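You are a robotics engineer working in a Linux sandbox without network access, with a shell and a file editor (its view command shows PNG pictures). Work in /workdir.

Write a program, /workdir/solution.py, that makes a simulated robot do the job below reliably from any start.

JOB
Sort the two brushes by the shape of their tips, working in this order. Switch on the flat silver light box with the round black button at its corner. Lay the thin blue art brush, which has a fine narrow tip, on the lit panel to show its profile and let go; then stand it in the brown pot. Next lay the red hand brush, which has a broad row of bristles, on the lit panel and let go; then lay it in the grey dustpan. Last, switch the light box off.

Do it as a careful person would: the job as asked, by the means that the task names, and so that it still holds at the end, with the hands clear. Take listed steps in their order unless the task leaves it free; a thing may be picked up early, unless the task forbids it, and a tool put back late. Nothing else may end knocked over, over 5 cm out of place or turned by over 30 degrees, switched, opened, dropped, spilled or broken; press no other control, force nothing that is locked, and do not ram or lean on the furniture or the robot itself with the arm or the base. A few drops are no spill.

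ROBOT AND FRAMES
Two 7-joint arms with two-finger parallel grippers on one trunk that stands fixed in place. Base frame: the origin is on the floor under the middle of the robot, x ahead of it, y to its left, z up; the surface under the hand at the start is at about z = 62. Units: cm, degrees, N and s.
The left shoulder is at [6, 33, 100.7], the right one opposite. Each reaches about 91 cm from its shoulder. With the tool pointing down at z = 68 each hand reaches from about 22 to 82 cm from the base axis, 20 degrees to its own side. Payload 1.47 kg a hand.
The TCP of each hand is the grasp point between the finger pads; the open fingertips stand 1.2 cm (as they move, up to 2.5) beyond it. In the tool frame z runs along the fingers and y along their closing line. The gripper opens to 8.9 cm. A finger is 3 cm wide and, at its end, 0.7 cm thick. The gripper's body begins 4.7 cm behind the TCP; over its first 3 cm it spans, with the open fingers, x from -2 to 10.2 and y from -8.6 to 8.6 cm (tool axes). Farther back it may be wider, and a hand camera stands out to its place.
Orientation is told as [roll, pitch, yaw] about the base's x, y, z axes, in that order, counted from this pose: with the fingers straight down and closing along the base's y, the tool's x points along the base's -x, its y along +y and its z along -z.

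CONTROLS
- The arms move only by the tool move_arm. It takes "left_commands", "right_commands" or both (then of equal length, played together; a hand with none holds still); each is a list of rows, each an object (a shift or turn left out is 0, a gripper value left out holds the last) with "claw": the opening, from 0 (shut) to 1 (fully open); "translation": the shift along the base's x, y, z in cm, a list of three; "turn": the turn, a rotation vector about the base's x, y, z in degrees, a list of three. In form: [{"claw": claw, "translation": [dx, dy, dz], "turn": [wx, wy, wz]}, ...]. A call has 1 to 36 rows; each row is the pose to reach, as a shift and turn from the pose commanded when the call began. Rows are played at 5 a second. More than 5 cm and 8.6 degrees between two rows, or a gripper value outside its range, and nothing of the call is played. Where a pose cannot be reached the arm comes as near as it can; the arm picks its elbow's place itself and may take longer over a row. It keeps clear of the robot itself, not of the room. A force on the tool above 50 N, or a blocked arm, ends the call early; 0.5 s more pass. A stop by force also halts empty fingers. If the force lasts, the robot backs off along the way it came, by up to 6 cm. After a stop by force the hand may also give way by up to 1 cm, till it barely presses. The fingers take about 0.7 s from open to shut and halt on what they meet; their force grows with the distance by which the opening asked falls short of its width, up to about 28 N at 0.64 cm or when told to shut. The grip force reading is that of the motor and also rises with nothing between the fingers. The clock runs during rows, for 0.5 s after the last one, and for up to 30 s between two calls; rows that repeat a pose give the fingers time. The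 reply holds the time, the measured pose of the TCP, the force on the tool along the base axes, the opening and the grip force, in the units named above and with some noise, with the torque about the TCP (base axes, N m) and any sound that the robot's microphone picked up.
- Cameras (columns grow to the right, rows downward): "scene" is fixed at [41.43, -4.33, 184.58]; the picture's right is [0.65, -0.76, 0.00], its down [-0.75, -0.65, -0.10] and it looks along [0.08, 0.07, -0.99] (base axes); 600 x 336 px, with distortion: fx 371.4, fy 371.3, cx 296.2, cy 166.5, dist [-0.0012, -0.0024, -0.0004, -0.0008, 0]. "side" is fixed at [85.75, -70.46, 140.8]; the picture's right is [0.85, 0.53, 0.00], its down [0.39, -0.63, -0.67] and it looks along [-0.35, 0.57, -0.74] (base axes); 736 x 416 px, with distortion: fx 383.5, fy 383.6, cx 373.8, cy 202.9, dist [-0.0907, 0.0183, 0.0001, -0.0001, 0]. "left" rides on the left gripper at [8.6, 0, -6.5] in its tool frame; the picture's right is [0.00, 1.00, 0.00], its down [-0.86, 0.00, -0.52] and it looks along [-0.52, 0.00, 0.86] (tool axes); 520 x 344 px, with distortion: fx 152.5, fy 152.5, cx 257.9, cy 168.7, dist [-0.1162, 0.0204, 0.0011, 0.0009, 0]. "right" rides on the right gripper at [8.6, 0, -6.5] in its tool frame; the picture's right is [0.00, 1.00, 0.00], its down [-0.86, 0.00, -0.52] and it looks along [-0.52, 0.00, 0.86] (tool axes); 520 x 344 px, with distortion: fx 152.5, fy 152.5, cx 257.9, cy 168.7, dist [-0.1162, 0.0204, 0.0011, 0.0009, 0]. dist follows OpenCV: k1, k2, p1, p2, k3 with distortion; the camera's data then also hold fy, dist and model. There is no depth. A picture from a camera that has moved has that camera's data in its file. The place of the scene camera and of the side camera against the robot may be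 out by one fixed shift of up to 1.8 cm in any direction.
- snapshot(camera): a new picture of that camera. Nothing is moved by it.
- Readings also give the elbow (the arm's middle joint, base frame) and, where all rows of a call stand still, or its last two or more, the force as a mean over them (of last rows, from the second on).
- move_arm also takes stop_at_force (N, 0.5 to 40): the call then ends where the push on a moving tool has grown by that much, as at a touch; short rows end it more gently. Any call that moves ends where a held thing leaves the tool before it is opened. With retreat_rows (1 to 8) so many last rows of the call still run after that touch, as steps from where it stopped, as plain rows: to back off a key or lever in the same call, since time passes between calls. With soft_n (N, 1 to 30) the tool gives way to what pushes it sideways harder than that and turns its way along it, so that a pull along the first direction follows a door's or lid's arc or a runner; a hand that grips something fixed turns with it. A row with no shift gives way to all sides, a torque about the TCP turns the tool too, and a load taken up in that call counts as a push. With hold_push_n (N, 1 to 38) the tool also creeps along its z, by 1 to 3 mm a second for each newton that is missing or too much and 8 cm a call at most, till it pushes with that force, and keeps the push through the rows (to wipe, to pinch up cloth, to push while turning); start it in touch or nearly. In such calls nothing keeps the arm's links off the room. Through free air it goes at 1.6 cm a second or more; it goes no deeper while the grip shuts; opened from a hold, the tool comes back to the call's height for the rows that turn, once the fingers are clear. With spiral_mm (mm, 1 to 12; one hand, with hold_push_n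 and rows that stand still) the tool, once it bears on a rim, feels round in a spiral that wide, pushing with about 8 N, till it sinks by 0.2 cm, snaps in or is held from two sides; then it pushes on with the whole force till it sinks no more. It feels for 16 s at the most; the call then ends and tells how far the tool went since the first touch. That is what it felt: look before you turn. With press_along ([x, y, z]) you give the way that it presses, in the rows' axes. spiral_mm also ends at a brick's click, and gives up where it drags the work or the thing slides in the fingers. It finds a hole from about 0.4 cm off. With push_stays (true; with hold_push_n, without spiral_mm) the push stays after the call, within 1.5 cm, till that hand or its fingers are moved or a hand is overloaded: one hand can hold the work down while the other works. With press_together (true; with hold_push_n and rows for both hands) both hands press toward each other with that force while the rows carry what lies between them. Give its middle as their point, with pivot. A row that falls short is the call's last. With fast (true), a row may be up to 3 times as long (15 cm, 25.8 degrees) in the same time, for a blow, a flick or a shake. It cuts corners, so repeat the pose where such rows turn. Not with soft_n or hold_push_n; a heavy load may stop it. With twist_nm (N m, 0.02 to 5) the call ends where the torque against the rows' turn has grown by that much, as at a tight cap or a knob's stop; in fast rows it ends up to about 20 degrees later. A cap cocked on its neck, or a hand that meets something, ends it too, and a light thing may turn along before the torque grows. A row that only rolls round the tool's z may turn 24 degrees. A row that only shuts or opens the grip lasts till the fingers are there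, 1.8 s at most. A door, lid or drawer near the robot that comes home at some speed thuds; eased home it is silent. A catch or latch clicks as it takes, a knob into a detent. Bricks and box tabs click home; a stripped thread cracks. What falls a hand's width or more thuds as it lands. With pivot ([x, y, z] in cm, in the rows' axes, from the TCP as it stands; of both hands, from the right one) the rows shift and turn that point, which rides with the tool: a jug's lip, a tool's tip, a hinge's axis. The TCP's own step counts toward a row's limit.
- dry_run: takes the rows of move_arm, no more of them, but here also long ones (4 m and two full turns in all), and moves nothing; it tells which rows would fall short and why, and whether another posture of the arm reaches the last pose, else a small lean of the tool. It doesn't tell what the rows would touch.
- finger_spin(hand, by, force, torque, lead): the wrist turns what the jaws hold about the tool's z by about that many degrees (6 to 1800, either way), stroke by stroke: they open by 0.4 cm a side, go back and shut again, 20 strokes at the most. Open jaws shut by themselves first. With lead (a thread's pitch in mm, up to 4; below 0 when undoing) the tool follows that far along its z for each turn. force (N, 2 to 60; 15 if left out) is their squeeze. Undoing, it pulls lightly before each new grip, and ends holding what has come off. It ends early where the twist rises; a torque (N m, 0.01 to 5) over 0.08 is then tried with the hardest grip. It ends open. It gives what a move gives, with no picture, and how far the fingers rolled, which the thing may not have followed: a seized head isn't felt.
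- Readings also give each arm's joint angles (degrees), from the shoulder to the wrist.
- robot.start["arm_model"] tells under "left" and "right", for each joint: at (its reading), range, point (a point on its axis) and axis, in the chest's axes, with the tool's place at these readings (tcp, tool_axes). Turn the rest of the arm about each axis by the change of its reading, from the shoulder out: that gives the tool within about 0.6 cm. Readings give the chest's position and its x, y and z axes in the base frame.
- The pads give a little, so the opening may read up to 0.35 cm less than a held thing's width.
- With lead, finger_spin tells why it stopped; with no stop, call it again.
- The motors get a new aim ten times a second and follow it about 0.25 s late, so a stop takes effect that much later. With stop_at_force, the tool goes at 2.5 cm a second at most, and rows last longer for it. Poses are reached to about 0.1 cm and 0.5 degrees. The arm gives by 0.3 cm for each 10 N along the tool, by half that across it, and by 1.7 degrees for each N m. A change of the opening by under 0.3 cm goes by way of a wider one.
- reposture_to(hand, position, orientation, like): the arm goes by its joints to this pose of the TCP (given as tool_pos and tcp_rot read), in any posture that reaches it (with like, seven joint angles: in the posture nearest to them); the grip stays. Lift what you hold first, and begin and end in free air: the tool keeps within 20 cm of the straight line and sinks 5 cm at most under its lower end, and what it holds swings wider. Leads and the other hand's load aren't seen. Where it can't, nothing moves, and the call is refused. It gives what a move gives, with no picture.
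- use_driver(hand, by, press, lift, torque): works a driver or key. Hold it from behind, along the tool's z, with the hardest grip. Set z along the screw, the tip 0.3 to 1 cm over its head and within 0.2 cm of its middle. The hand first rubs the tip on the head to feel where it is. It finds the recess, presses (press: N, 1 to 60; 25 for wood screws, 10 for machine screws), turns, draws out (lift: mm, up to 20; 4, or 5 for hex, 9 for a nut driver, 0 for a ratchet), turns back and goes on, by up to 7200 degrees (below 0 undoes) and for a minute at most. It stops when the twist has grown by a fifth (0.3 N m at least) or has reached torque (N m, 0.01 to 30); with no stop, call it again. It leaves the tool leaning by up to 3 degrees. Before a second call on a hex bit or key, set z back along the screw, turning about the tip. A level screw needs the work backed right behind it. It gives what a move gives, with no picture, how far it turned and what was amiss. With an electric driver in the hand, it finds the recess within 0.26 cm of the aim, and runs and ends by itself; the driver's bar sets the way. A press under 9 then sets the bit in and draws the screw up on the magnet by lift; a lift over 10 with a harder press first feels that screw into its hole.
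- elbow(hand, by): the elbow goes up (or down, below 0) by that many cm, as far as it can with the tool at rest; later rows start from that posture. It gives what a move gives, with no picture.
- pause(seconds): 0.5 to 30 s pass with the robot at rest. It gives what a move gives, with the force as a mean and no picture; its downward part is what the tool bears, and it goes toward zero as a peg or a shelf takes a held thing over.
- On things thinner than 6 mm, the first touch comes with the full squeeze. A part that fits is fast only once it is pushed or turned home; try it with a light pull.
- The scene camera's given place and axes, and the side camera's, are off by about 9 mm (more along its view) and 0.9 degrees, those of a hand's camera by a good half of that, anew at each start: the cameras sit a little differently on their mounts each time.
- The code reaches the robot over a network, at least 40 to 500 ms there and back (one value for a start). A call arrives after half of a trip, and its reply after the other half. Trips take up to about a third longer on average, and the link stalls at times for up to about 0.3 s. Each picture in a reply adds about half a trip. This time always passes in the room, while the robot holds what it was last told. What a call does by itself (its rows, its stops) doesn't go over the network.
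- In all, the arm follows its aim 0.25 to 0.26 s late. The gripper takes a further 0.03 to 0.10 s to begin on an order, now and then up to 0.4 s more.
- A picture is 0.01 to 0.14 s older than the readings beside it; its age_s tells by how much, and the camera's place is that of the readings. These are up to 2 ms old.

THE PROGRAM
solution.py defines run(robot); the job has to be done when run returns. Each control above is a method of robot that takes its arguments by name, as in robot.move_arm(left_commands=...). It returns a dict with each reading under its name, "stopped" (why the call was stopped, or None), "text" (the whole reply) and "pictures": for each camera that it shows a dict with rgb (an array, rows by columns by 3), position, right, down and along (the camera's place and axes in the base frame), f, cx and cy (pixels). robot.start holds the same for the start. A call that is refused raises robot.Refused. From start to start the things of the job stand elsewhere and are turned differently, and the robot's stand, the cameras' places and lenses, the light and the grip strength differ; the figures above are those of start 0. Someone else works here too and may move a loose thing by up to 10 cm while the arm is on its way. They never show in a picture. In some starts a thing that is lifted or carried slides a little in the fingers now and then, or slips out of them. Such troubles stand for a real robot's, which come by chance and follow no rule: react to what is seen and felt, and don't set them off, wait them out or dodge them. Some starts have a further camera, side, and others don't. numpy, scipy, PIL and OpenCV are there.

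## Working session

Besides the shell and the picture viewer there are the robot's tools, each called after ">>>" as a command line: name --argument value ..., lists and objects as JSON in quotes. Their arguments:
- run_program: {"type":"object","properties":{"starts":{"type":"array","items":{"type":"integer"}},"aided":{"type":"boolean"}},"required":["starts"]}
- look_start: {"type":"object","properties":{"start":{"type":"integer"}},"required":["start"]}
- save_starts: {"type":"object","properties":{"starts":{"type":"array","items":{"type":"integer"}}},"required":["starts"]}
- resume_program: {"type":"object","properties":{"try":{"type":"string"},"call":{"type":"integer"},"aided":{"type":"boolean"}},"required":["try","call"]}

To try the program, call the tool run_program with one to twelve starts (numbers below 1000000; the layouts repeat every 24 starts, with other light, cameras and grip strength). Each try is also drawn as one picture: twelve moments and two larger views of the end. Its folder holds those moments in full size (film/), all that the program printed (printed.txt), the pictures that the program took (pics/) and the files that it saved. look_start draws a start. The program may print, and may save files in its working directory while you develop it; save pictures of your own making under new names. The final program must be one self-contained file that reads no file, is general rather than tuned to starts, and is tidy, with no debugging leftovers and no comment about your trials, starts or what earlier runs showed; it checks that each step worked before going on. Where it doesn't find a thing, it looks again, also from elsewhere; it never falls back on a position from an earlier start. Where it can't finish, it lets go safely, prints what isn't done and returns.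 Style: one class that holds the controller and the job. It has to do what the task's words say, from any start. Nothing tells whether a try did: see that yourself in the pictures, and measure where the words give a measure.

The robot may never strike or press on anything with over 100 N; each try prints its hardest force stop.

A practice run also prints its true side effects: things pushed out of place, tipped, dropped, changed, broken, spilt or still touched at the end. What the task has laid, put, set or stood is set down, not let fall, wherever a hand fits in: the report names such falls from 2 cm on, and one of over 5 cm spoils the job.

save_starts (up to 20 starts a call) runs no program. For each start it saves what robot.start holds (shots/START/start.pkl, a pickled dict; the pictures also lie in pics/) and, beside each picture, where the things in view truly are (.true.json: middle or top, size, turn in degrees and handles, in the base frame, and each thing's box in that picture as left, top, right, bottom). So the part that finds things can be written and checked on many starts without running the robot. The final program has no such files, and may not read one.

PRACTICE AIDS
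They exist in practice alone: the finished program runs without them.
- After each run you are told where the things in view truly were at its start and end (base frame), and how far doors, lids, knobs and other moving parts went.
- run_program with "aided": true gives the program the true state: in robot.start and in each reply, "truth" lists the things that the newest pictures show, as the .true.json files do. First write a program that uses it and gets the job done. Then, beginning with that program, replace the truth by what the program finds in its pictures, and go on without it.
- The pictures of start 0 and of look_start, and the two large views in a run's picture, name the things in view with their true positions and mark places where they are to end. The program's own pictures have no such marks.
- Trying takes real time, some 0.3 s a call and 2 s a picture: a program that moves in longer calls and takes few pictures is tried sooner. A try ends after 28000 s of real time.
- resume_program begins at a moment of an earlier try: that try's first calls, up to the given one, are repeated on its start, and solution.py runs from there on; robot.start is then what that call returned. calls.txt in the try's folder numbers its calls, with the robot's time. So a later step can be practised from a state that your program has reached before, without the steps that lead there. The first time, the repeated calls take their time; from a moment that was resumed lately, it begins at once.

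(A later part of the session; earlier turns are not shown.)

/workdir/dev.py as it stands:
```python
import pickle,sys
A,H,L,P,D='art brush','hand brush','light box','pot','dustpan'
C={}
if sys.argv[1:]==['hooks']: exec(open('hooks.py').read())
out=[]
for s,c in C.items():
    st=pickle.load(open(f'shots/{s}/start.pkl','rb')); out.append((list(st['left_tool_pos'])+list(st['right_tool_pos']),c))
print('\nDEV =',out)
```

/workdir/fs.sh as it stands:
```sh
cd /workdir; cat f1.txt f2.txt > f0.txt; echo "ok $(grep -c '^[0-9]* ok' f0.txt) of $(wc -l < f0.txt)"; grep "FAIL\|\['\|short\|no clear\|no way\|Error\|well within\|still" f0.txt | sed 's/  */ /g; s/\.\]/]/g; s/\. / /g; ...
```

```bash
cd /workdir && ls && wc -l src/* && cat build.sh && pgrep -af fz.py; ./fs.sh | tail -20
```

```text
bd.py
build.sh
debug_tail.py
dev.py
dm.py
ds.py
e2.sh
eb.py
ec.py
ed.py
ef.py
eg.py
eg1.txt
eg2.txt
eh.py
es.py
ev.py
f.txt
f0.txt
f1.txt
f2.txt
fs.sh
fz.py
fz.sh
fz1.txt
hooks.py
kin.py
layouts.pkl
lg.py
m.py
mm.py
mont.py
mv.sh
pics
probe_base.py
res0.pkl
res16.pkl
rp.py
runs
sb.sh
shots
solution.py
src
start0
starts.pkl
t1.py
t10.py
t11.py
t12.py
t13.py
t14.py
t15.py
t16.py
t2.py
t3.py
t4.py
t5.py
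t6.py
t7.py
t8.py
t9.py
tab.py
tp.py
tv.py
tvs.py
v
vis.py
  166 src/10_head.py
  133 src/20_arm.py
  364 src/30_vision.py
  234 src/40_plan.py
  103 src/50_move.py
  320 src/60_job.py
 1320 total
#!/bin/bash
cd /workdir
if [ "$1" = final ]; then cat src/*.py > solution.py; else cat src/*.py debug_tail.py > solution.py; python3 dev.py $1 >> solution.py; fi
python3 -c "import solution" && wc -l solution.py
ok 130 of 133
661 FAIL wall 6.6 calls 50 sw 16 el 5 re 1/0 DROP [ 50 15 62 -268] A; #30 A lost; #32 no way to take A; #34 no way to take A; #36 no way to take A; #38 no way to take A; #40 no way to take A; #50 Not done: lay A on lit panel; stand A in pot; lay H on lit panel; lay H in dustpan 10s
752 FAIL wall 12.7 calls 100 sw 41 el 6 re 1/0 MOVE han [ 56 -10 62 250]; #55 H gone; MOVE han [ 79 5 64 -138]; #78 H gone; #100 no clear way for right hand x12; #100 Not done: switch light box off 59s
785 ok wall 3.9 ('travel<rest<switch', array([ 29., -19., -23])) calls 98 sw 28 el 9 re 0/0 ['arms@61 -0.2 r travel<approach<grip [38 28 82 31 56] [ 45 32 110 27 -0] balls (np.int64(20), np.int64(11), np.int64(0))', 'arms@62 -0.1 r travel<approach<grip [ 20 10 91 -53 40] [ 45 32 110 27 -0] balls (np.int64(0), np.int64(11), np.int64(0))'] MOVE art [
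795 ok wall 14.5 calls 134 sw 30 el 5 re 1/0 MOVE art [ 48 12 62 -124]; #32 A gone; #43 no clear way for left hand x2; DROP [53 40 62 39] A; #60 A lost; MOVE han [ 49 -4 62 244]; #95 H gone 27s
811 ok wall 6.8 calls 118 sw 41 el 6 re 1/0 MOVE art [ 47 10 62 282]; #24 A gone; MOVE art [ 52 2 62 269]; #33 A gone; #37 no way to take A; DROP [ 70 5 64 197] A; #62 A lost 21s
814 FAIL wall 8.1 calls 87 sw 62 el 3 re 1/0 MOVE pot [46 45 62 28]; DROP [ 56 -17 62 -199] brush on its left; #57 H lost; MOVE dus [ 75 -30 62 177]; #87 no clear way for right hand x12; #87 Not done: switch light box off 15s
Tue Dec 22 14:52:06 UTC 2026
```

```bash
cd /workdir && cat src/10_head.py src/20_arm.py
```

```text
"""Sort two brushes by the shape of their tips, showing each on a light box first.

Units are cm and degrees in the base frame. A tool pose is [x, y, z, yaw, tilt]: yaw is the
heading that the hand camera faces, and a positive tilt swings the fingers toward it.
A thing's pose is [x, y, z of what it rests on, yaw].
"""
from contextlib import suppress

import cv2
import numpy as np
from scipy.spatial.transform import Rotation

HANDS = ("left", "right")
CAMERAS = ("scene", *HANDS)
SIDE = {"left": 1, "right": -1}
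DESK_Z = 62.0
DESK_HALF = np.array([34.75, 48.5])
FULL_OPENING = 8.9
TOOL_DOWN = np.diag([-1.0, 1.0, -1.0])
FINGERTIPS = np.array([[1.5, -4.8, 0.93], [1.5, 4.8, 0.93]])  # as the hand camera sees them, open
# Balls that fill an arm's links: a joint, a radius, and shifts from that joint along the last five axes.
LINK_BALLS = np.array([
    (1, 8.0, 0, 0, 0, 0, 0), (1, 8.0, -10, 0, 0, 0, 0), (1, 7.0, -20, 0, 0, 0, 0), (2, 7.0, 0, 0, 0, 0, 0),
    (3, 6.5, 0, 0, 0, 0, 0), (3, 6.5, 0, 7.5, 0, 0, 0), (4, 7.0, 0, 5, 30, 0, 0), (4, 6.5, 0, 0, 24, 0, 0),
    (4, 6.0, 0, 0, 16, 2, 0), (4, 5.0, 0, 0, 8, 8, 0), (5, 5.5, 0, 0, 0, 7.5, 0), (5, 6.0, 0, 0, 0, 0, 0),
    (6, 6.0, 0, 0, 0, 0, 9)])
WOOD_TONE = np.array([4.89, 4.72, 4.565])  # log colour of the desk under neutral light

BOX_HEIGHT = 2.2
BOX_HALF = np.array([16.0, 21.0])
BUTTON = np.array([-14.0, -16.5, 2.4])  # in the light box's frame
PANEL_MIDDLE = np.array([0.9, 0.0, BOX_HEIGHT])
PANEL_HALF = np.array([12.6, 18.5])
POT_RADIUS, POT_HEIGHT, POT_FLOOR = 3.8, 8.5, 0.7
PAN_FLOOR = 0.3
ART_HALF, ART_RADIUS = 11.25, 0.45  # the art brush's x points to its tip
ART_PROFILE = np.array([  # along it, over shaft, ferrule and hairs: how blue it looks, and how dark
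    [-11.6, -10.8, -5.0, 2.0, 4.6, 5.3, 7.7, 8.5, 10.0, 11.5],
    [0.0, 0.15, 0.55, 0.85, 0.7, 0.2, 0.15, -0.25, -0.25, 0.0],
    [0.0, 0.2, 0.5, 0.7, 0.6, 0.3, 0.25, 0.6, 0.5, 0.0]])
PAN_MIDDLE = np.array([3.7, 0.0, PAN_FLOOR])  # the dustpan's x points to its lip
HAND_WEIGHT, HAND_BALANCE = 2.3, 3.7  # the hand brush's weight in N, and where along it that acts
ON_SIDE = {"brush on its left": 1, "brush on its right": -1}  # the hand brush on a side: where its back faces in y
LEAN = 12.0  # of the art brush as it is let go in the pot

# What to keep clear of: the margin wanted, and blocks (middle, half sizes, rounding) in the thing's frame.
SOLIDS = {
    "robot": (4.0, [(0, 0, 37, 15, 46, 37, 0)]),
    "desk": (6.0, [(0, 97, 50, 200, 40, 150, 0), (76, 0, 50, 40, 200, 150, 0),  # the walls of its corner
                   (0, -101, 0, 200, 40, 18, 0), (-90, -101, 0, 50, 40, 45, 0)]),  # the bench beside it
    "light box": (1.5, [(0, 0, 1.1, 16, 21, 1.1, 0)]),
    "pot": (2.0, [(0, 0, 4.25, 0, 0, 4.25, POT_RADIUS)]),
    "dustpan": (2.0, [(-3.9, 0, 2.9, 0.8, 12.2, 2.9, 0), (-10.6, 0, 5.5, 6.6, 1.3, 1, 0)]
                + [(x, y, top / 2, 2.2, 0.4, top / 2, 0) for y in (-11.8, 11.8)
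                   for x, top in ((-2, 5.5), (2.4, 5.2), (6.8, 3.4), (11.2, 1.6))]),
    "art brush": (1.0, [(0, 0, ART_RADIUS, ART_HALF, ART_RADIUS, ART_RADIUS, 0)]),
    "standing brush": (3.0, [(0, 0, 12, 0, 0, 12, 11)]),
    "hand brush": (2.0, [(6.3, 0, 3.9, 7.9, 1.8, 3.9, 0), (-7.8, 0, 6.5, 6.4, 1.2, 1.2, 0)]),  # x to its head
    "brush on its back": (2.0, [(6.3, 0, 3.4, 7.9, 1.8, 3.4, 0), (-7.8, 0, 1.2, 6.4, 1.2, 1.2, 0)]),
    **{form: (2.0, [(6.3, 0, 1.8, 7.9, 3.0, 1.8, 0), (-7.8, 3.7 * back, 3.0, 6.4, 1.0, 0.6, 0)])
       for form, back in ON_SIDE.items()},
}
LOOKS = {"light box": ("light box", "lit panel")}
LOOKS_ONCE_HANDLED = {"art brush": ("art brush", "standing brush"),
                      "hand brush": ("hand brush", "brush on its back", *ON_SIDE)}
TOO_COSTLY = 14.0
MOVABLE = ("pot", "dustpan", "hand brush", "art brush")
HOME = {"art brush": "pot", "hand brush": "dustpan"}
WIDTH = {"art brush": 0.9, "hand brush": 3.6, "brush on its back": 3.6, **dict.fromkeys(ON_SIDE, 6.0)}
TIP_HEIGHTS = {"art brush": [0.12], "hand brush": [3.8], "brush on its back": [1.0, 2.5],
               **dict.fromkeys(ON_SIDE, [0.7, 2.5])}  # of the fingers above a brush's support, the best first
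SKEWS = {"art brush": (0, -25, 25, -45, 45), "hand brush": (0, -15, 15, -30, 30),
         "brush on its back": (0, -25, 25)}
FINGER_CORNER = 1.3
HOVER = 12.0


class BrushSorter:
    """Finds the things with the cameras, plans on a model of the arms, and does the job."""

    def __init__(self, robot):
        self.robot = robot
        self.readings = dict(robot.start)
        self.arms = {hand: self.arm_model(hand) for hand in HANDS}
        self.aim = {hand: self.measured(hand) for hand in HANDS}  # the pose last commanded
        self.shapes = self.make_shapes()
        self.solids = dict(SOLIDS)
        self.camera_shift = {hand: np.zeros(3) for hand in HANDS}
        self.wood = {}
        self.rays = {}
        self.things = {"robot": np.zeros(4)}  # poses
        self.doubt = {}  # how far each pose may be out
        self.form = {}  # how a brush lies, as a key of the shapes and solids
        self.holder = None
        self.held = None
        self.grasp = None  # the tool's pose in the held thing's frame
        self.way_back = {}  # for a hand that is down at its work, the clear pose that it came from
        self.shunned = {hand: [] for hand in HANDS}  # tool poses that led to nothing, each with a cost
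        self.missed = np.zeros(4)  # where a close look last failed to show a thing
        self.handled = set()
        self.shining = False

    # ------------------------------------------------------------------ geometry

    @staticmethod
    def ramp(value, low, high):
        return np.clip((value - low) / (high - low), 0.0, 1.0)

    @staticmethod
    def wrap(angle):
        return (angle + 180.0) % 360.0 - 180.0

    @classmethod
    def near(cls, pose, other, distance, angle=180):
        return np.linalg.norm(pose[:3] - other[:3]) < distance and abs(cls.wrap(pose[3] - other[3])) <= angle

    @staticmethod
    def grid(*axes):
        return np.stack(np.meshgrid(*axes, indexing="ij"), -1).reshape(-1, len(axes)).astype(float)

    @staticmethod
    def heading(yaw):
        angle = np.radians(yaw)
        return np.stack([np.cos(angle), np.sin(angle), np.zeros_like(angle)], -1)

    @staticmethod
    def to_base(pose, point):
        """Points of a thing's frame in the base frame."""
        pose, point = np.asarray(pose), np.asarray(point)
        cos, sin = np.cos(np.radians(pose[..., 3])), np.sin(np.radians(pose[..., 3]))
        return np.stack([pose[..., 0] + cos * point[..., 0] - sin * point[..., 1],
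                         pose[..., 1] + sin * point[..., 0] + cos * point[..., 1],
                         pose[..., 2] + point[..., 2]], -1)

    @staticmethod
    def to_local(pose, point):
        """Points of the base frame in a thing's frame."""
        cos, sin = np.cos(np.radians(pose[3])), np.sin(np.radians(pose[3]))
        return (np.asarray(point) - pose[:3]) @ np.array([[cos, -sin, 0], [sin, cos, 0], [0, 0, 1]])

    @classmethod
    def compose(cls, pose, inner):
        """A thing's or tool's pose, given in another thing's frame, in the base frame."""
        pose, inner = np.asarray(pose, float), np.asarray(inner, float)
        place = cls.to_base(pose, inner)
        rest = np.broadcast_to(inner[..., 3:], place.shape[:-1] + inner[..., 3:].shape[-1:]).copy()
        rest[..., 0] += pose[..., 3]
        return np.concatenate([place, rest], -1)

    @classmethod
    def backed_off(cls, pose, distance):
        """Tool poses drawn back along the fingers."""
        pose = np.array(pose, float)
        pose[..., :3] -= distance * cls.tool_axes(pose)[..., 2]
        return pose

    @classmethod
    def tool_axes(cls, pose):
        """The tool's x, y and z as columns."""
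        pose = np.asarray(pose, float)
        ahead, tilt = cls.heading(pose[..., 3]), np.radians(pose[..., 4:5])
        up = np.array([0.0, 0.0, 1.0])
        x = -np.cos(tilt) * ahead - np.sin(tilt) * up
        z = np.sin(tilt) * ahead - np.cos(tilt) * up
        return np.stack([x, np.cross(z, x), z], -1)

    # ------------------------------------------------------------------ model of the arms

    def arm_model(self, hand):
        model = self.robot.start["arm_model"][hand]
        chest = np.array(self.readings["chest position"])
        turn = np.array(self.readings["chest axes"])
        axes = np.array(model["axis"]) @ turn
        return {"at": np.array(model["at"]), "range": np.array(model["range"]),
                "points": np.array(model["point"]) @ turn + chest,
                "axes": axes / np.linalg.norm(axes, axis=1, keepdims=True),
                "tcp": np.array(model["tcp"]) @ turn + chest,
                "tool": (np.array(model["tool_axes"]) @ turn).T}

    def joints(self, hand):
        return np.array(self.readings[hand + "_joint angles"])

    def opening(self, hand):
        return self.readings[hand + "_width"]

    def measured(self, hand):
        """The TCP's place and axes."""
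        turn = Rotation.from_euler("xyz", self.readings[hand + "_tcp_rot"], degrees=True)
        return np.array(self.readings[hand + "_tool_pos"]), turn.as_matrix() @ TOOL_DOWN

    def pose(self, hand):
        _, pitch, yaw = self.readings[hand + "_tcp_rot"]
        pose = np.array([*self.readings[hand + "_tool_pos"], yaw, -pitch])
        return self.wound(hand, pose, self.joints(hand)[6])

    def azimuth(self, hand, pose):
        offset = pose[..., :2] - self.arms[hand]["points"][1, :2]
        return np.degrees(np.arctan2(offset[..., 1], offset[..., 0]))

    def wound(self, hand, pose, wrist=0.0):
        """Poses with yaw counted as the last joint winds, so that a steady turn keeps off its stops."""
        pose = np.array(pose, float)
        middle = self.azimuth(hand, pose) + SIDE[hand] * (wrist + 180)
        pose[..., 3] = middle + self.wrap(pose[..., 3] - middle)
        return pose

    def chain(self, hand, joints):
        """TCP, tool axes, and each joint's point and axis, for rows of joint angles."""
        arm = self.arms[hand]
        turn = np.tile(np.eye(3), (len(joints), 1, 1))
        shift = np.zeros((len(joints), 3))
        points, axes = [], []
        for point, axis, angle in zip(arm["points"], arm["axes"], np.radians(joints - arm["at"]).T):
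            points.append(turn @ point + shift)
            axes.append(turn @ axis)
            cross = np.cross(np.eye(3), axis)
            angle = angle[:, None, None]
            turn = turn @ (np.eye(3) + np.sin(angle) * cross + (1 - np.cos(angle)) * (cross @ cross))
            shift = points[-1] - turn @ point
        return turn @ arm["tcp"] + shift, turn @ arm["tool"], np.stack(points, 1), np.stack(axes, 1)

    def follow(self, hand, joints, paths, swivel=1.0):
        """Joint angles and misses along tool paths [path, step, 5], by least joint motion.

        That is how the arm itself moves; with swivel 0 the third joint is held still.
        """
        joints = np.tile(joints, (len(paths), 1)) if joints.ndim == 1 else joints
        ease = np.array([1, 1, swivel, 1, 1, 1, 1])
        trail, misses = [], []
        for goal in paths.transpose(1, 0, 2):
            goal_axes = self.tool_axes(goal)
            for _ in range(2):
                tcp, tool, points, axes = self.chain(hand, joints)
                twist = np.cross(tool, goal_axes, axis=1).sum(2) / 2
                error = np.hstack([goal[:, :3] - tcp, 30 * twist])
                rates = np.concatenate([np.cross(axes, tcp[:, None] - points), 30 * axes], 2) * ease[:, None]
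                normal = rates.transpose(0, 2, 1) @ rates + np.eye(6)
                step = np.degrees(rates @ np.linalg.solve(normal, error[..., None]))[..., 0] * ease
                joints = joints + step / np.maximum(1, np.abs(step).max(1, keepdims=True) / 25)
            trail.append(joints)
            misses.append(np.linalg.norm(error, axis=1))
        return np.stack(trail, 1), np.stack(misses, 1)

    def posture(self, hand, poses):
        """Joint angles and misses for rows of tool poses, with the elbow straight above the arm."""
        azimuth = self.azimuth(hand, poses)
        joints = np.tile([0.0, 25, 0, 105, 0, 50, 0], (len(poses), 1))
        joints[:, 0] = -SIDE[hand] * azimuth
        joints[:, 6] = self.wrap(SIDE[hand] * (poses[:, 3] - azimuth) - 180)
        trail, misses = self.follow(hand, joints, np.repeat(poses[:, None], 4, 1), swivel=0.0)
        return trail[:, -1], misses[:, -1]

    @staticmethod
    def finger_reach(opening):
        """How far the fingertips stand beyond the TCP."""
        return np.sqrt(5.5 ** 2 - (opening / 2 - 0.9) ** 2) - 3.0

    def hand_balls(self, opening):
        """Balls [x, y, z, radius] that fill the gripper and its camera, in the tool frame."""
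        tip, inner = self.finger_reach(opening), opening / 2
        finger = [(x, inner + 0.4, tip - 0.6, 0.55) for x in (-1, 0, 1)]
        finger += [(x, inner + 0.6, tip - back, 0.75) for x in (-0.8, 0.8) for back in (1.6, 2.7)]
        finger += [(x, inner + 1.1, tip - 4.1, 1.1) for x in (-0.6, 0.6)]
        finger += [(0, inner + 2.6, tip - 6.1, 1.5), (0, inner / 2 + 3.0, tip / 2 - 7.6, 1.7),
                   (0, inner / 2 + 1.2, tip / 2 - 6.4, 1.4), (0, 2.4, -10.6, 3.7)]
        body = [(0, 0, -15, 4.6), (-5, 0, -12, 3.6), (0, 0, -20, 5.0),
                (5, 0, -13, 2.0), (7, 0, -10.5, 1.8), (8.6, 0, -7.3, 2.6)]
        return np.array(finger + [(x, -y, z, r) for x, y, z, r in finger] + body)

    def arm_balls(self, hand, joints, carried):
        """Balls [row, ball, 4] that fill the arm's links, followed by those riding on the tool."""
        tcp, tool, points, axes = self.chain(hand, joints)
        links = points[:, LINK_BALLS[:, 0].astype(int)] + SIDE[hand] * LINK_BALLS[:, 2:] @ axes[:, 2:]
        riding = tcp[:, None] + carried[:, :3] @ tool.transpose(0, 2, 1)
        middles, radii = np.concatenate([links, riding], 1), np.append(LINK_BALLS[:, 1], carried[:, 3])
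        return np.dstack([middles, np.broadcast_to(radii, middles.shape[:2])])

    def thing_balls(self, name):
        """Balls that fill a brush, in its own frame."""
        balls = []
        for block in self.solids[self.form.get(name, name)][1]:
            middle, half = np.array(block[:3]), np.array(block[3:6])
            radius = half.min()
            spans = [np.linspace(-h, h, 1 + int(np.ceil(h))) for h in half - radius]
            balls.append(self.grid(*spans, radius) + [*middle, 0])
        return np.vstack(balls)

    def carried_balls(self, hand):
        """What the hand holds and the gripper itself, in the tool frame."""
        balls = self.hand_balls(self.opening(hand))
        if hand != self.holder:
            return balls
        load = self.thing_balls(self.held)
        load[:, :3] = (load[:, :3] - self.grasp[:3]) @ self.tool_axes(self.grasp)
        return np.vstack([load, balls])

    def present_balls(self, hand):
        return self.arm_balls(hand, self.joints(hand)[None], self.carried_balls(hand))[0]
```

```bash
cd /workdir && cat src/30_vision.py
```

```text
    # ------------------------------------------------------------------ cameras

    @staticmethod
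    def distort(view, x, y):
        k1, k2, p1, p2, k3 = view["dist"]
        square = x * x + y * y
        gain = 1 + square * (k1 + square * (k2 + square * k3))
        return (x * gain + 2 * p1 * x * y + p2 * (square + 2 * x * x),
                y * gain + 2 * p2 * x * y + p1 * (square + 2 * y * y))

    def project(self, view, points):
        """Columns and rows of base-frame points; those behind the lens fall outside the picture."""
        seen = (points - view["origin"]).astype(np.float32) @ view["axes"].T.astype(np.float32)
        depth = np.maximum(seen[..., 2], 1e-3)
        x, y = np.clip(seen[..., 0] / depth, -3, 3), np.clip(seen[..., 1] / depth, -3, 3)
        x, y = self.distort(view, x, y)
        return x * view["f"][0] + view["centre"][0], y * view["f"][1] + view["centre"][1]

    def unproject(self, view, pixels):
        """Unit rays of pixels, in the camera's axes."""
        goal = (pixels - view["centre"]) / view["f"]
        plain = goal.copy()
        for _ in range(40):
            plain += 0.5 * (goal - np.stack(self.distort(view, plain[..., 0], plain[..., 1]), -1))
        rays = np.concatenate([plain, np.ones_like(plain[..., :1])], -1)
        return rays / np.linalg.norm(rays, axis=-1, keepdims=True)

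    def lens(self, camera, picture):
        axes = np.array([picture["right"], picture["down"], picture["along"]], float)
        axes /= np.linalg.norm(axes, axis=1, keepdims=True)
        return {"camera": camera, "axes": axes,
                "origin": np.array(picture["position"]) + self.camera_shift.get(camera, np.zeros(3)) @ axes,
                "f": (float(picture["f"]), float(picture.get("fy", picture["f"]))),
                "centre": (float(picture["cx"]), float(picture["cy"])),
                "dist": [float(k) for k in picture.get("dist", np.zeros(5))]}

    def snapshot(self, camera):
        return self.robot.snapshot(camera=camera)["pictures"][camera]

    def look(self, camera):
        return self.make_view(camera, self.snapshot(camera))

    def calibrate(self, hand, pictures):
        """Correct a hand camera's place by where it sees the open fingertips."""
        levels = [picture["rgb"].max(2).astype(np.float32) for picture in pictures]
        levels = [level / max(np.percentile(level[200:280, 140:380], 10), 1) for level in levels]
        for level in [np.max(levels, 0)] + levels:
            dark = cv2.morphologyEx((level[175:] < 1.55).astype(np.uint8), cv2.MORPH_OPEN, np.ones((3, 3)))
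            labels = cv2.connectedComponents(dark)[1]
            tips = []
            for first, last in ((150, 230), (285, 365)):
                counts = np.bincount(labels[60:90, first:last].ravel(), minlength=2)
                rows, columns = np.nonzero(labels[:, first:last] == counts[1:].argmax() + 1)
                if len(rows):
                    tips.append([first + columns[rows < rows.min() + 5].mean(), 175 + rows.min()])
            if len(tips) < 2 or abs(tips[0][1] - tips[1][1]) > 3 or tips[0][1] < 180:
                continue
            view = self.lens(hand, pictures[-1])
            tcp, tool = self.measured(hand)
            rays = self.unproject(view, np.array(tips)) @ view["axes"]
            across = np.eye(3) - rays[:, :, None] * rays[:, None]
            ends = tcp + FINGERTIPS @ tool.T
            shift = np.linalg.solve(across.sum(0), np.einsum("nij,nj->i", across, ends)) - view["origin"]
            if np.linalg.norm(shift) < 2.5:
                self.camera_shift[hand] += view["axes"] @ shift
                return

    def unhidden(self, view, rays):
        """Which rays pass the arms and what they hold."""
        clear = np.ones(rays.shape[:2], bool)
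        for hand in HANDS:
            balls = self.present_balls(hand)
            own = hand == view["camera"]
            for *middle, radius in balls[len(LINK_BALLS):-3] if own else balls:
                offset = middle - view["origin"]
                room = offset @ offset - (radius + (0.2 if own else 1.0)) ** 2
                if room > 0:
                    clear &= rays @ offset < np.sqrt(room)
        return clear

    def wood_tone(self, camera, tones, on_desk):
        """The desk's log colour, against which all colours are judged whatever the light."""
        if camera not in self.wood:
            bright = tones[tones[..., 1] > np.percentile(tones[..., 1], 40)]
            warmth = bright[:, 0] - bright[:, 2]
            grey = np.median(bright[warmth < np.percentile(warmth, 40)], 0)
            self.wood[camera] = grey - grey[1] + WOOD_TONE
        for slack in (0.06, 0.04):
            change = tones - self.wood[camera]
            alike = on_desk & (np.abs(np.diff(change)) < slack).all(-1) & (np.abs(change[..., 1]) < 0.7)
            if alike.sum() > 200:
                self.wood[camera] = np.median(tones[alike], 0)
        return self.wood[camera]

    def make_view(self, camera, picture):
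        """A picture with its lens and, for each colour, a map from -1 (no) over 0 (hidden) to 1."""
        view = self.lens(camera, picture)
        rgb = picture["rgb"]
        height, width = rgb.shape[:2]
        if camera not in self.rays:
            pixels = np.stack(np.meshgrid(np.arange(1.0, width, 3), np.arange(1.0, height, 3)), -1)
            self.rays[camera] = self.unproject(view, pixels)
        rays = self.rays[camera] @ view["axes"]
        clear = self.unhidden(view, rays)
        ground = view["origin"] + rays * (view["origin"][2] - DESK_Z) / np.maximum(-rays[..., 2:], 1e-3)
        tone = np.log(cv2.GaussianBlur(rgb.astype(np.float32), (0, 0), 0.6) + 3)
        tone -= self.wood_tone(camera, tone[1::3, 1::3], clear & self.on_desk(ground, 0)).astype(np.float32)
        light = tone.mean(2)
        red_green, green_blue = tone[..., 0] - tone[..., 1], tone[..., 1] - tone[..., 2]
        warmth = red_green + green_blue
        ramp = self.ramp
        level = rgb.astype(np.float32).mean(2)
        around = cv2.morphologyEx(level, cv2.MORPH_CLOSE, np.ones((13, 13)))
        white = ramp(level, 200, 220)
        streak = ramp(around - level, 8, 50) * ramp(around, 205, 220)  # a thin shadow on the lit panel
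        glare = ramp(cv2.blur(white, (45, 45)), 0.0, 0.4)  # which washes colours out
        red = ramp((red_green - np.maximum(green_blue, 0)) * (1 + glare), 0.18, 0.45)
        olive = ramp((green_blue - red_green) * (1 + glare), 0.03, 0.13) * ramp(-red_green, -0.14, -0.08)
        neutral = np.maximum(ramp(-warmth, 0.10, 0.28), white)
        colours = {
            "wood": ramp(-np.abs(warmth), -0.28, -0.10) * ramp(-red_green, -0.25, -0.12) * ramp(light, -0.7, -0.4),
            "warm": ramp(warmth, -0.25, 0.0),
            "silver": neutral * ramp(light, -0.35, -0.1),
            "grey": neutral * ramp(-light, -0.3, -0.1) * ramp(light, -1.0, -0.6),
            "black": ramp(-light, 0.45, 0.95) * ramp(-red_green, -0.3, -0.1),
            "dark": ramp(-light, -0.05, 0.65),
            "red": red,
            "maroon": ramp(red_green, 0.05, 0.2) * ramp(-green_blue, 0.0, 0.1),
            "brown": ramp(green_blue, 0.05, 0.2) * ramp(red_green, -0.02, 0.08),
            "bristly": ramp(cv2.blur(np.maximum(olive, streak * (1 - red)), (5, 5)), 0.05, 0.45),
            "cool": np.maximum(ramp(-warmth, 0.0, 0.8) * (1 - white), streak),
            "blue": np.maximum(ramp(-green_blue, 0.22, 0.42) * ramp(-warmth, 0.3, 0.5), streak),
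            "white": white,
        }
        seen = np.kron(clear, np.ones((3, 3), np.float32))
        seen = cv2.copyMakeBorder(seen, 0, 3, 0, 3, cv2.BORDER_REPLICATE)[:height, :width]
        view["maps"] = {name: (2 * value - 1).astype(np.float32) * seen for name, value in colours.items()}
        view["maps"].update(seen=np.ascontiguousarray(seen), tone=tone, level=level)
        return view

    def sample(self, view, points, *names):
        """The named maps' values where base-frame points appear."""
        columns, rows = self.project(view, points)
        count = columns.size
        block = [np.resize(axis.astype(np.float32), (count // 1024 + 1, 1024)) for axis in (columns, rows)]
        values = [cv2.remap(view["maps"][name], *block, cv2.INTER_LINEAR) for name in names]
        values = [v.reshape(-1, *v.shape[2:])[:count].reshape(columns.shape + v.shape[2:]) for v in values]
        return values[0] if len(names) == 1 else values

    # ------------------------------------------------------------------ finding things

    def make_shapes(self):
        """For each form of a thing: the least score, search steps (cm, degrees), turn of symmetry, and parts.

        A part is (colour, weight, points); a weight below 0 says that the colour is absent there.
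        """
        grid, span = self.grid, np.linspace

        def ring(radius, z, count=16):
            return radius * self.heading(np.arange(count) * 360 / count) + [0, 0, z]

        def frame(x, y, z):
            return np.vstack([grid([-x, x], span(-y, y, 14), z), grid(span(-x, x, 11), [-y, y], z)])

        def ends(reach):
            return np.vstack([grid(reach, 0, 5.2), grid(np.negative(reach), 0, 7.0)])

        shaft = span(-7.5, 7.5, 14)
        head, handle = span(-0.5, 13.4, 10), span(-13.4, -2.5, 8)
        leaning = span([3.0, 0, 8.8], [6.6, 0, 13.6], 8)  # the shaft above the pot's rim
        beside = np.vstack([leaning + step for step in ([0, 1, 0], [0, -1, 0], [0.8, 0, -0.6], [-0.8, 0, 0.6])])
        shapes = {
            "light box": (0.5, 2.0, 6, 180, [
                ("silver", 3, np.vstack([frame(15.3, 20.3, 2.2), frame(8, 12, 2.2)[::3]])),
                ("wood", 1, frame(17.8, 22.8, 1.0)), ("silver", -2, frame(17.0, 22.0, 1.5))]),
            "lit panel": (0.5, 1.5, 6, 180, [
                ("white", 1, np.vstack([frame(*PANEL_HALF - inset, BOX_HEIGHT) for inset in (0.8, 3)])),
                ("white", -1, frame(*PANEL_HALF + 0.8, BOX_HEIGHT))]),
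            "button": (0.35, 0.3, 360, 360, [
                ("dark", 1, np.vstack([ring(0.55, 0, 8), ring(0.25, 0, 4)])), ("dark", -1, ring(1.3, 0))]),
            "art brush": (0.22, 0.4, 3, 180, [
                ("cool", 3, grid(shaft, 0, ART_RADIUS)), ("blue", 2, grid(shaft, 0, ART_RADIUS)),
                ("cool", -3, grid(shaft, [-1.0, 1.0], ART_RADIUS)),
                ("blue", -0.5, grid([-9.2, -8.6, 8.6, 9.2], 0, ART_RADIUS))]),
            "standing brush": (0.45, 0.5, 5, 360, [("blue", 1, leaning), ("blue", -0.5, beside)]),
            "hand brush": (0.55, 0.8, 5, 360, [
                ("red", 3, grid(head, [-1.0, 0, 1.0], 5.6)), ("red", 2, grid(handle, [-0.4, 0.4], 6.7)),
                ("red", -2, grid(head, [-2.6, 2.6], 5.6)), ("red", -2, grid(handle, [-1.7, 1.7], 6.7)),
                ("red", 1, ends([13.0, 13.4, 13.8])), ("red", -1, ends([14.6, 15.2, 16.0])),
                ("wood", -1, grid(span(1, 11, 6), 0, [2, 3.5]))]),
            "brush on its back": (0.67, 0.8, 5, 360, [
                ("bristly", 4, grid(span(-0.5, 13.4, 9), [-2.0, 2.0], 5.4)), ("red", 3, grid(handle[1:-2], 0, 1.2)),
                ("bristly", -2, grid([-2.2, -3.0, 15.0, 15.8], [-2.4, 2.4], 6.2)),
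                ("red", -1, grid(handle[:-2], [-1.8, 1.8], 1.2)), ("red", -2, grid(head[1:-1], 0, 6.0)),
                ("white", -1, grid(head[1:], [-1.0, 1.0], 2.0))]),
            "pot": (0.4, 0.8, 360, 360, [
                ("brown", 2, np.vstack([ring(2.7, z, 8) for z in (1, 3, 5)])), ("brown", 2, ring(3.2, 8.2)),
                ("brown", -2, ring(4.5, 8.5)), ("brown", -1, ring(4.3, 0.3))]),
            "dustpan": (0.5, 1.2, 5, 360, [
                ("grey", 2, grid([1, 5, 9], span(-9, 9, 5), 0.3)), ("grey", 1, grid(12.2, span(-10, 10, 9), 0.3)),
                ("black", 3, grid([13.7, 16.5], span(-11.3, 11.3, 9), 0.3)),
                ("black", -1, grid(17.9, span(-11, 11, 9), 0)),
                ("black", -1, grid([15.5, 16.7], [-13.0, 13.0], 0)),
                ("grey", 1, grid(span(-15, -6, 6), 0, 5.3)),
                ("grey", -1, grid(span(-15, -9, 4), [-2.5, 2.5], 5.3))]),
        }
        grip = span([-13.2, 4.0, 2.2], [-2.5, 3.35, 2.2], 9)
        parts = [("red", 3, grid(head, 2.3, 3.4)), ("red", 2, grip), ("bristly", 3, grid(head, [-1.6, 0.4], 3.0)),
                 ("red", -2, grid(head, 0.8, 3.4)), ("red", -1, grid(head[2:], 4.2, 1.0)),
                 ("red", -2, np.vstack([grip + [0, 1.6, 0], grip - [0, 1.6, 0]])),
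                 ("red", 1, np.array([[13.2, 2.3, 3.4], [-13.5, 4.0, 1.8]])),
                 ("red", -1, np.array([[15.1, 2.3, 2.0], [-15.0, 4.0, 1.8]]))]
        for form, back in ON_SIDE.items():
            shapes[form] = (0.5, 0.8, 5, 360, [(*part[:2], part[2] * [1, back, 1]) for part in parts])
        return shapes

    def agreement(self, view, parts, poses):
        """How well a thing at these poses explains the picture (-1 to 1), and the share in sight."""
        total = sum(abs(weight) for _, weight, _ in parts)
        score, share = 0.0, 0.0
        for colour, weight, points in parts:
            value, seen = self.sample(view, self.to_base(poses[:, None], points), colour, "seen")
            score = score + weight * value.mean(1) / total
            share = share + abs(weight) * seen.mean(1) / total
        return score, share

    def match(self, view, form, middle, radius, least_share=0.5):
        """The pose within a radius that best explains the picture: (pose, score, share in sight), or None."""
        least_score, step, turn, symmetry, parts = self.shapes[form]
        offsets = self.grid(*[np.arange(-radius, radius + step / 2, step)] * 2, 0)
        places = middle[:3] + offsets[np.linalg.norm(offsets, axis=1) <= radius + step]
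        places = places[self.on_desk(places, 3.0)]
        if not len(places):
            return None
        if form != "button":
            places[:, 2] = DESK_Z if form in LOOKS["light box"] else self.ground(places)
        colour, _, points = parts[0]
        promise = self.sample(view, places + [0, 0, points[:, 2].mean()], colour)
        places = places[np.argsort(-promise)[:1000]]
        yaws = np.arange(0, symmetry, turn)
        poses = np.column_stack([np.repeat(places, len(yaws), 0), np.tile(yaws, len(places))])
        if form in LOOKS_ONCE_HANDLED["hand brush"] and "hand brush" in self.handled:
            poses[:, 2] = np.maximum(*[self.ground(self.to_base(poses, [x, 0, 0])) for x in (HAND_BALANCE, 12)])
        sparse = [(colour, weight, points[::1 + len(points) // 20]) for colour, weight, points in parts]
        scores = self.agreement(view, sparse, poses)[0]
        around = np.arange(-2, 3) / 2
        nudges = self.grid(around * step, around * step, 0, around * turn if turn < 360 else 0)
        found = []
        for _ in range(4):
            pose = poses[scores.argmax()]
            alike = np.abs(self.wrap(poses[:, 3] - pose[3])) < 20
            scores[alike & (np.linalg.norm(poses[:, :2] - pose[:2], axis=1) < 4 * step)] = -1
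            for scale in (1.5, 1.0, 0.5, 0.3):
                trials = pose + nudges * scale
                value = self.agreement(view, parts, trials)[0]
                weight = np.exp((value - value.max()) / 0.004)
                pose = weight @ trials / weight.sum()
            score, share = self.agreement(view, parts, pose[None])
            found.append((pose, float(score[0]), float(share[0])))
        pose, score, share = max(found, key=lambda hit: hit[1])
        if share < least_share or score < share * (least_score + 0.3 * (1 - share)):
            return None
        return pose, score, share

    def fit_desk(self, views):
        """The desk's pose, square to the light box, from its back and side edges."""
        def edges(x, y):
            return np.vstack([self.grid(np.linspace(-30, 30, 16), [-y, y], 0),
                              self.grid(x, np.linspace(-44, 44, 23), 0)])

        parts = [("warm", -np.sign(offset), edges(*DESK_HALF + offset)) for offset in (-3, -1, 1, 3)]
        box = self.things["light box"]
        box = box + [0, 0, 0, 180 * (self.heading(box[3]) @ box[:3] < 0)]
        poses = self.compose(box, self.grid(np.arange(-18, 19), np.arange(-27, 28), 0, 0))
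        return poses[sum(self.agreement(view, parts, poses)[0] for view in views).argmax()]

    def on_desk(self, places, beyond):
        if "desk" not in self.things:
            return (places[..., 0] > 12) & (np.hypot(places[..., 0], places[..., 1]) < 110)
        return (np.abs(self.to_local(self.things["desk"], places)[..., :2]) < DESK_HALF + beyond).all(-1)

    def ground(self, places):
        """The height of the desk or the light box under these places."""
        on_box = (np.abs(self.to_local(self.things["light box"], places)[..., :2]) < BOX_HALF).all(-1)
        return DESK_Z + BOX_HEIGHT * on_box

    def face_box(self, view, pose):
        """Turn a light box's outline so that its button is at the right corner."""
        if "light box" in self.things:
            return pose + [0, 0, 0, 180 * (abs(self.wrap(pose[3] - self.things["light box"][3])) > 90)]
        best, faced = 0, None
        for turned in (pose, pose + [0, 0, 0, 180]):
            hit = self.match(view, "button", self.to_base(turned, BUTTON), 2.0)
            if hit and hit[1] > best:
                best, faced = hit[1], turned
        return faced

    def art_brush_fits(self, view, shaft):
        """Poses of the art brush on the line of its shaft, and how well each fits the colours along it."""
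        along = np.arange(-20, 20, 0.2)
        strip = self.to_base(shaft, self.grid(along, np.linspace(-1.4, 1.4, 15), ART_RADIUS))
        tone, seen = self.sample(view, strip.reshape(-1, 15, 3), "tone", "seen")
        left, right = tone[:, :2].mean(1), tone[:, -2:].mean(1)
        plain = (seen.min(1) > 0.9) & (np.abs(left - right).max(1) < 0.35)
        contrast = tone.mean(1) - (left + right) / 2
        measured = np.stack([contrast[:, 2] - contrast[:, 0], -contrast.mean(1)]) * plain
        middles, sides = self.grid(np.arange(-9, 9, 0.1), [1, -1]).T
        places = sides[:, None] * (along - middles[:, None])
        expected = np.stack([np.interp(places, ART_PROFILE[0], row) for row in ART_PROFILE[1:]], 1) * plain
        sizes = np.linalg.norm(expected, axis=2) * np.linalg.norm(measured, axis=1)
        fits = ((expected * measured).sum(2) / np.maximum(sizes, 1e-6)) @ [0.6, 0.4]
        return self.compose(shaft, np.column_stack([middles, 0 * middles, 0 * middles, 90 - 90 * sides])), fits

    def find_lamp(self, views):
        """Keep clear of the dark red shade over the desk: the space that looks so from every side."""
        points = self.to_base(self.things["desk"], self.grid(
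            np.arange(-30, 36, 1.5), np.arange(-48, 55, 1.5), np.arange(20, 52, 1.5)))
        votes = np.array([self.sample(view, points, "maroon") for view in views])
        hull = points[((votes > 0.3).sum(0) >= 2) & (votes > -0.3).all(0)]
        if len(hull) < 40:
            return False
        middle = np.median(hull, 0)
        hull = hull[np.linalg.norm(hull - middle, axis=1) < 13]
        self.things["lamp"] = np.append(hull.mean(0), 0)
        self.solids["lamp"] = (5.0, [(0, 0, 1, 0, 0, 9, 8)])
        return True

    def spot(self, view, name, form, reach, least_share):
        """Look for one form of a thing, within reach of where it was or anywhere: (pose, score, share), or None."""
        if form == "standing brush":
            return self.match(view, form, self.things["pot"], 0.5, least_share)
        middle, radius = (self.things[name], reach) if reach else (np.array([45, 0, DESK_Z]), 95)
        hit = self.match(view, form, middle, radius, least_share)
        if not hit:
            return None
        pose = hit[0]
        if name == "light box":
            pose = self.face_box(view, pose)
            if form == "lit panel" and pose is not None:
                pose = self.compose(pose, [-PANEL_MIDDLE[0], 0, 0, 0])
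        elif form == "art brush":
            poses, fits = self.art_brush_fits(view, pose)
            pose = poses[fits.argmax()] if fits.max() > 0.7 else None
        return None if pose is None else (pose, *hit[1:])

    def notice(self, views, name, reach=None, least_share=0.65):
        """Update a thing's pose from the best of these pictures; tells whether any showed it."""
        found = []
        for view in views:
            for form in (LOOKS_ONCE_HANDLED if name in self.handled else LOOKS).get(name, [name]):
                hit = self.spot(view, name, form, reach, least_share)
                if hit:
                    pose, score, share = hit
                    distance = np.linalg.norm(pose[:3] - view["origin"])
                    doubt = (0.3 + 0.0006 * distance ** 2 if view["camera"] in HANDS else 4.5) / share ** 3
                    found.append((score - 0.05 * doubt, doubt, form if form in self.solids else name, pose))
        if not found:
            return False
        _, doubt, form, pose = max(found, key=lambda hit: hit[0])
        known = self.doubt.get(name, np.inf)
        if doubt <= known + 0.3 or not self.near(pose, self.things[name], doubt + known):
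            self.things[name], self.form[name], self.doubt[name] = pose, form, doubt
        return True
```

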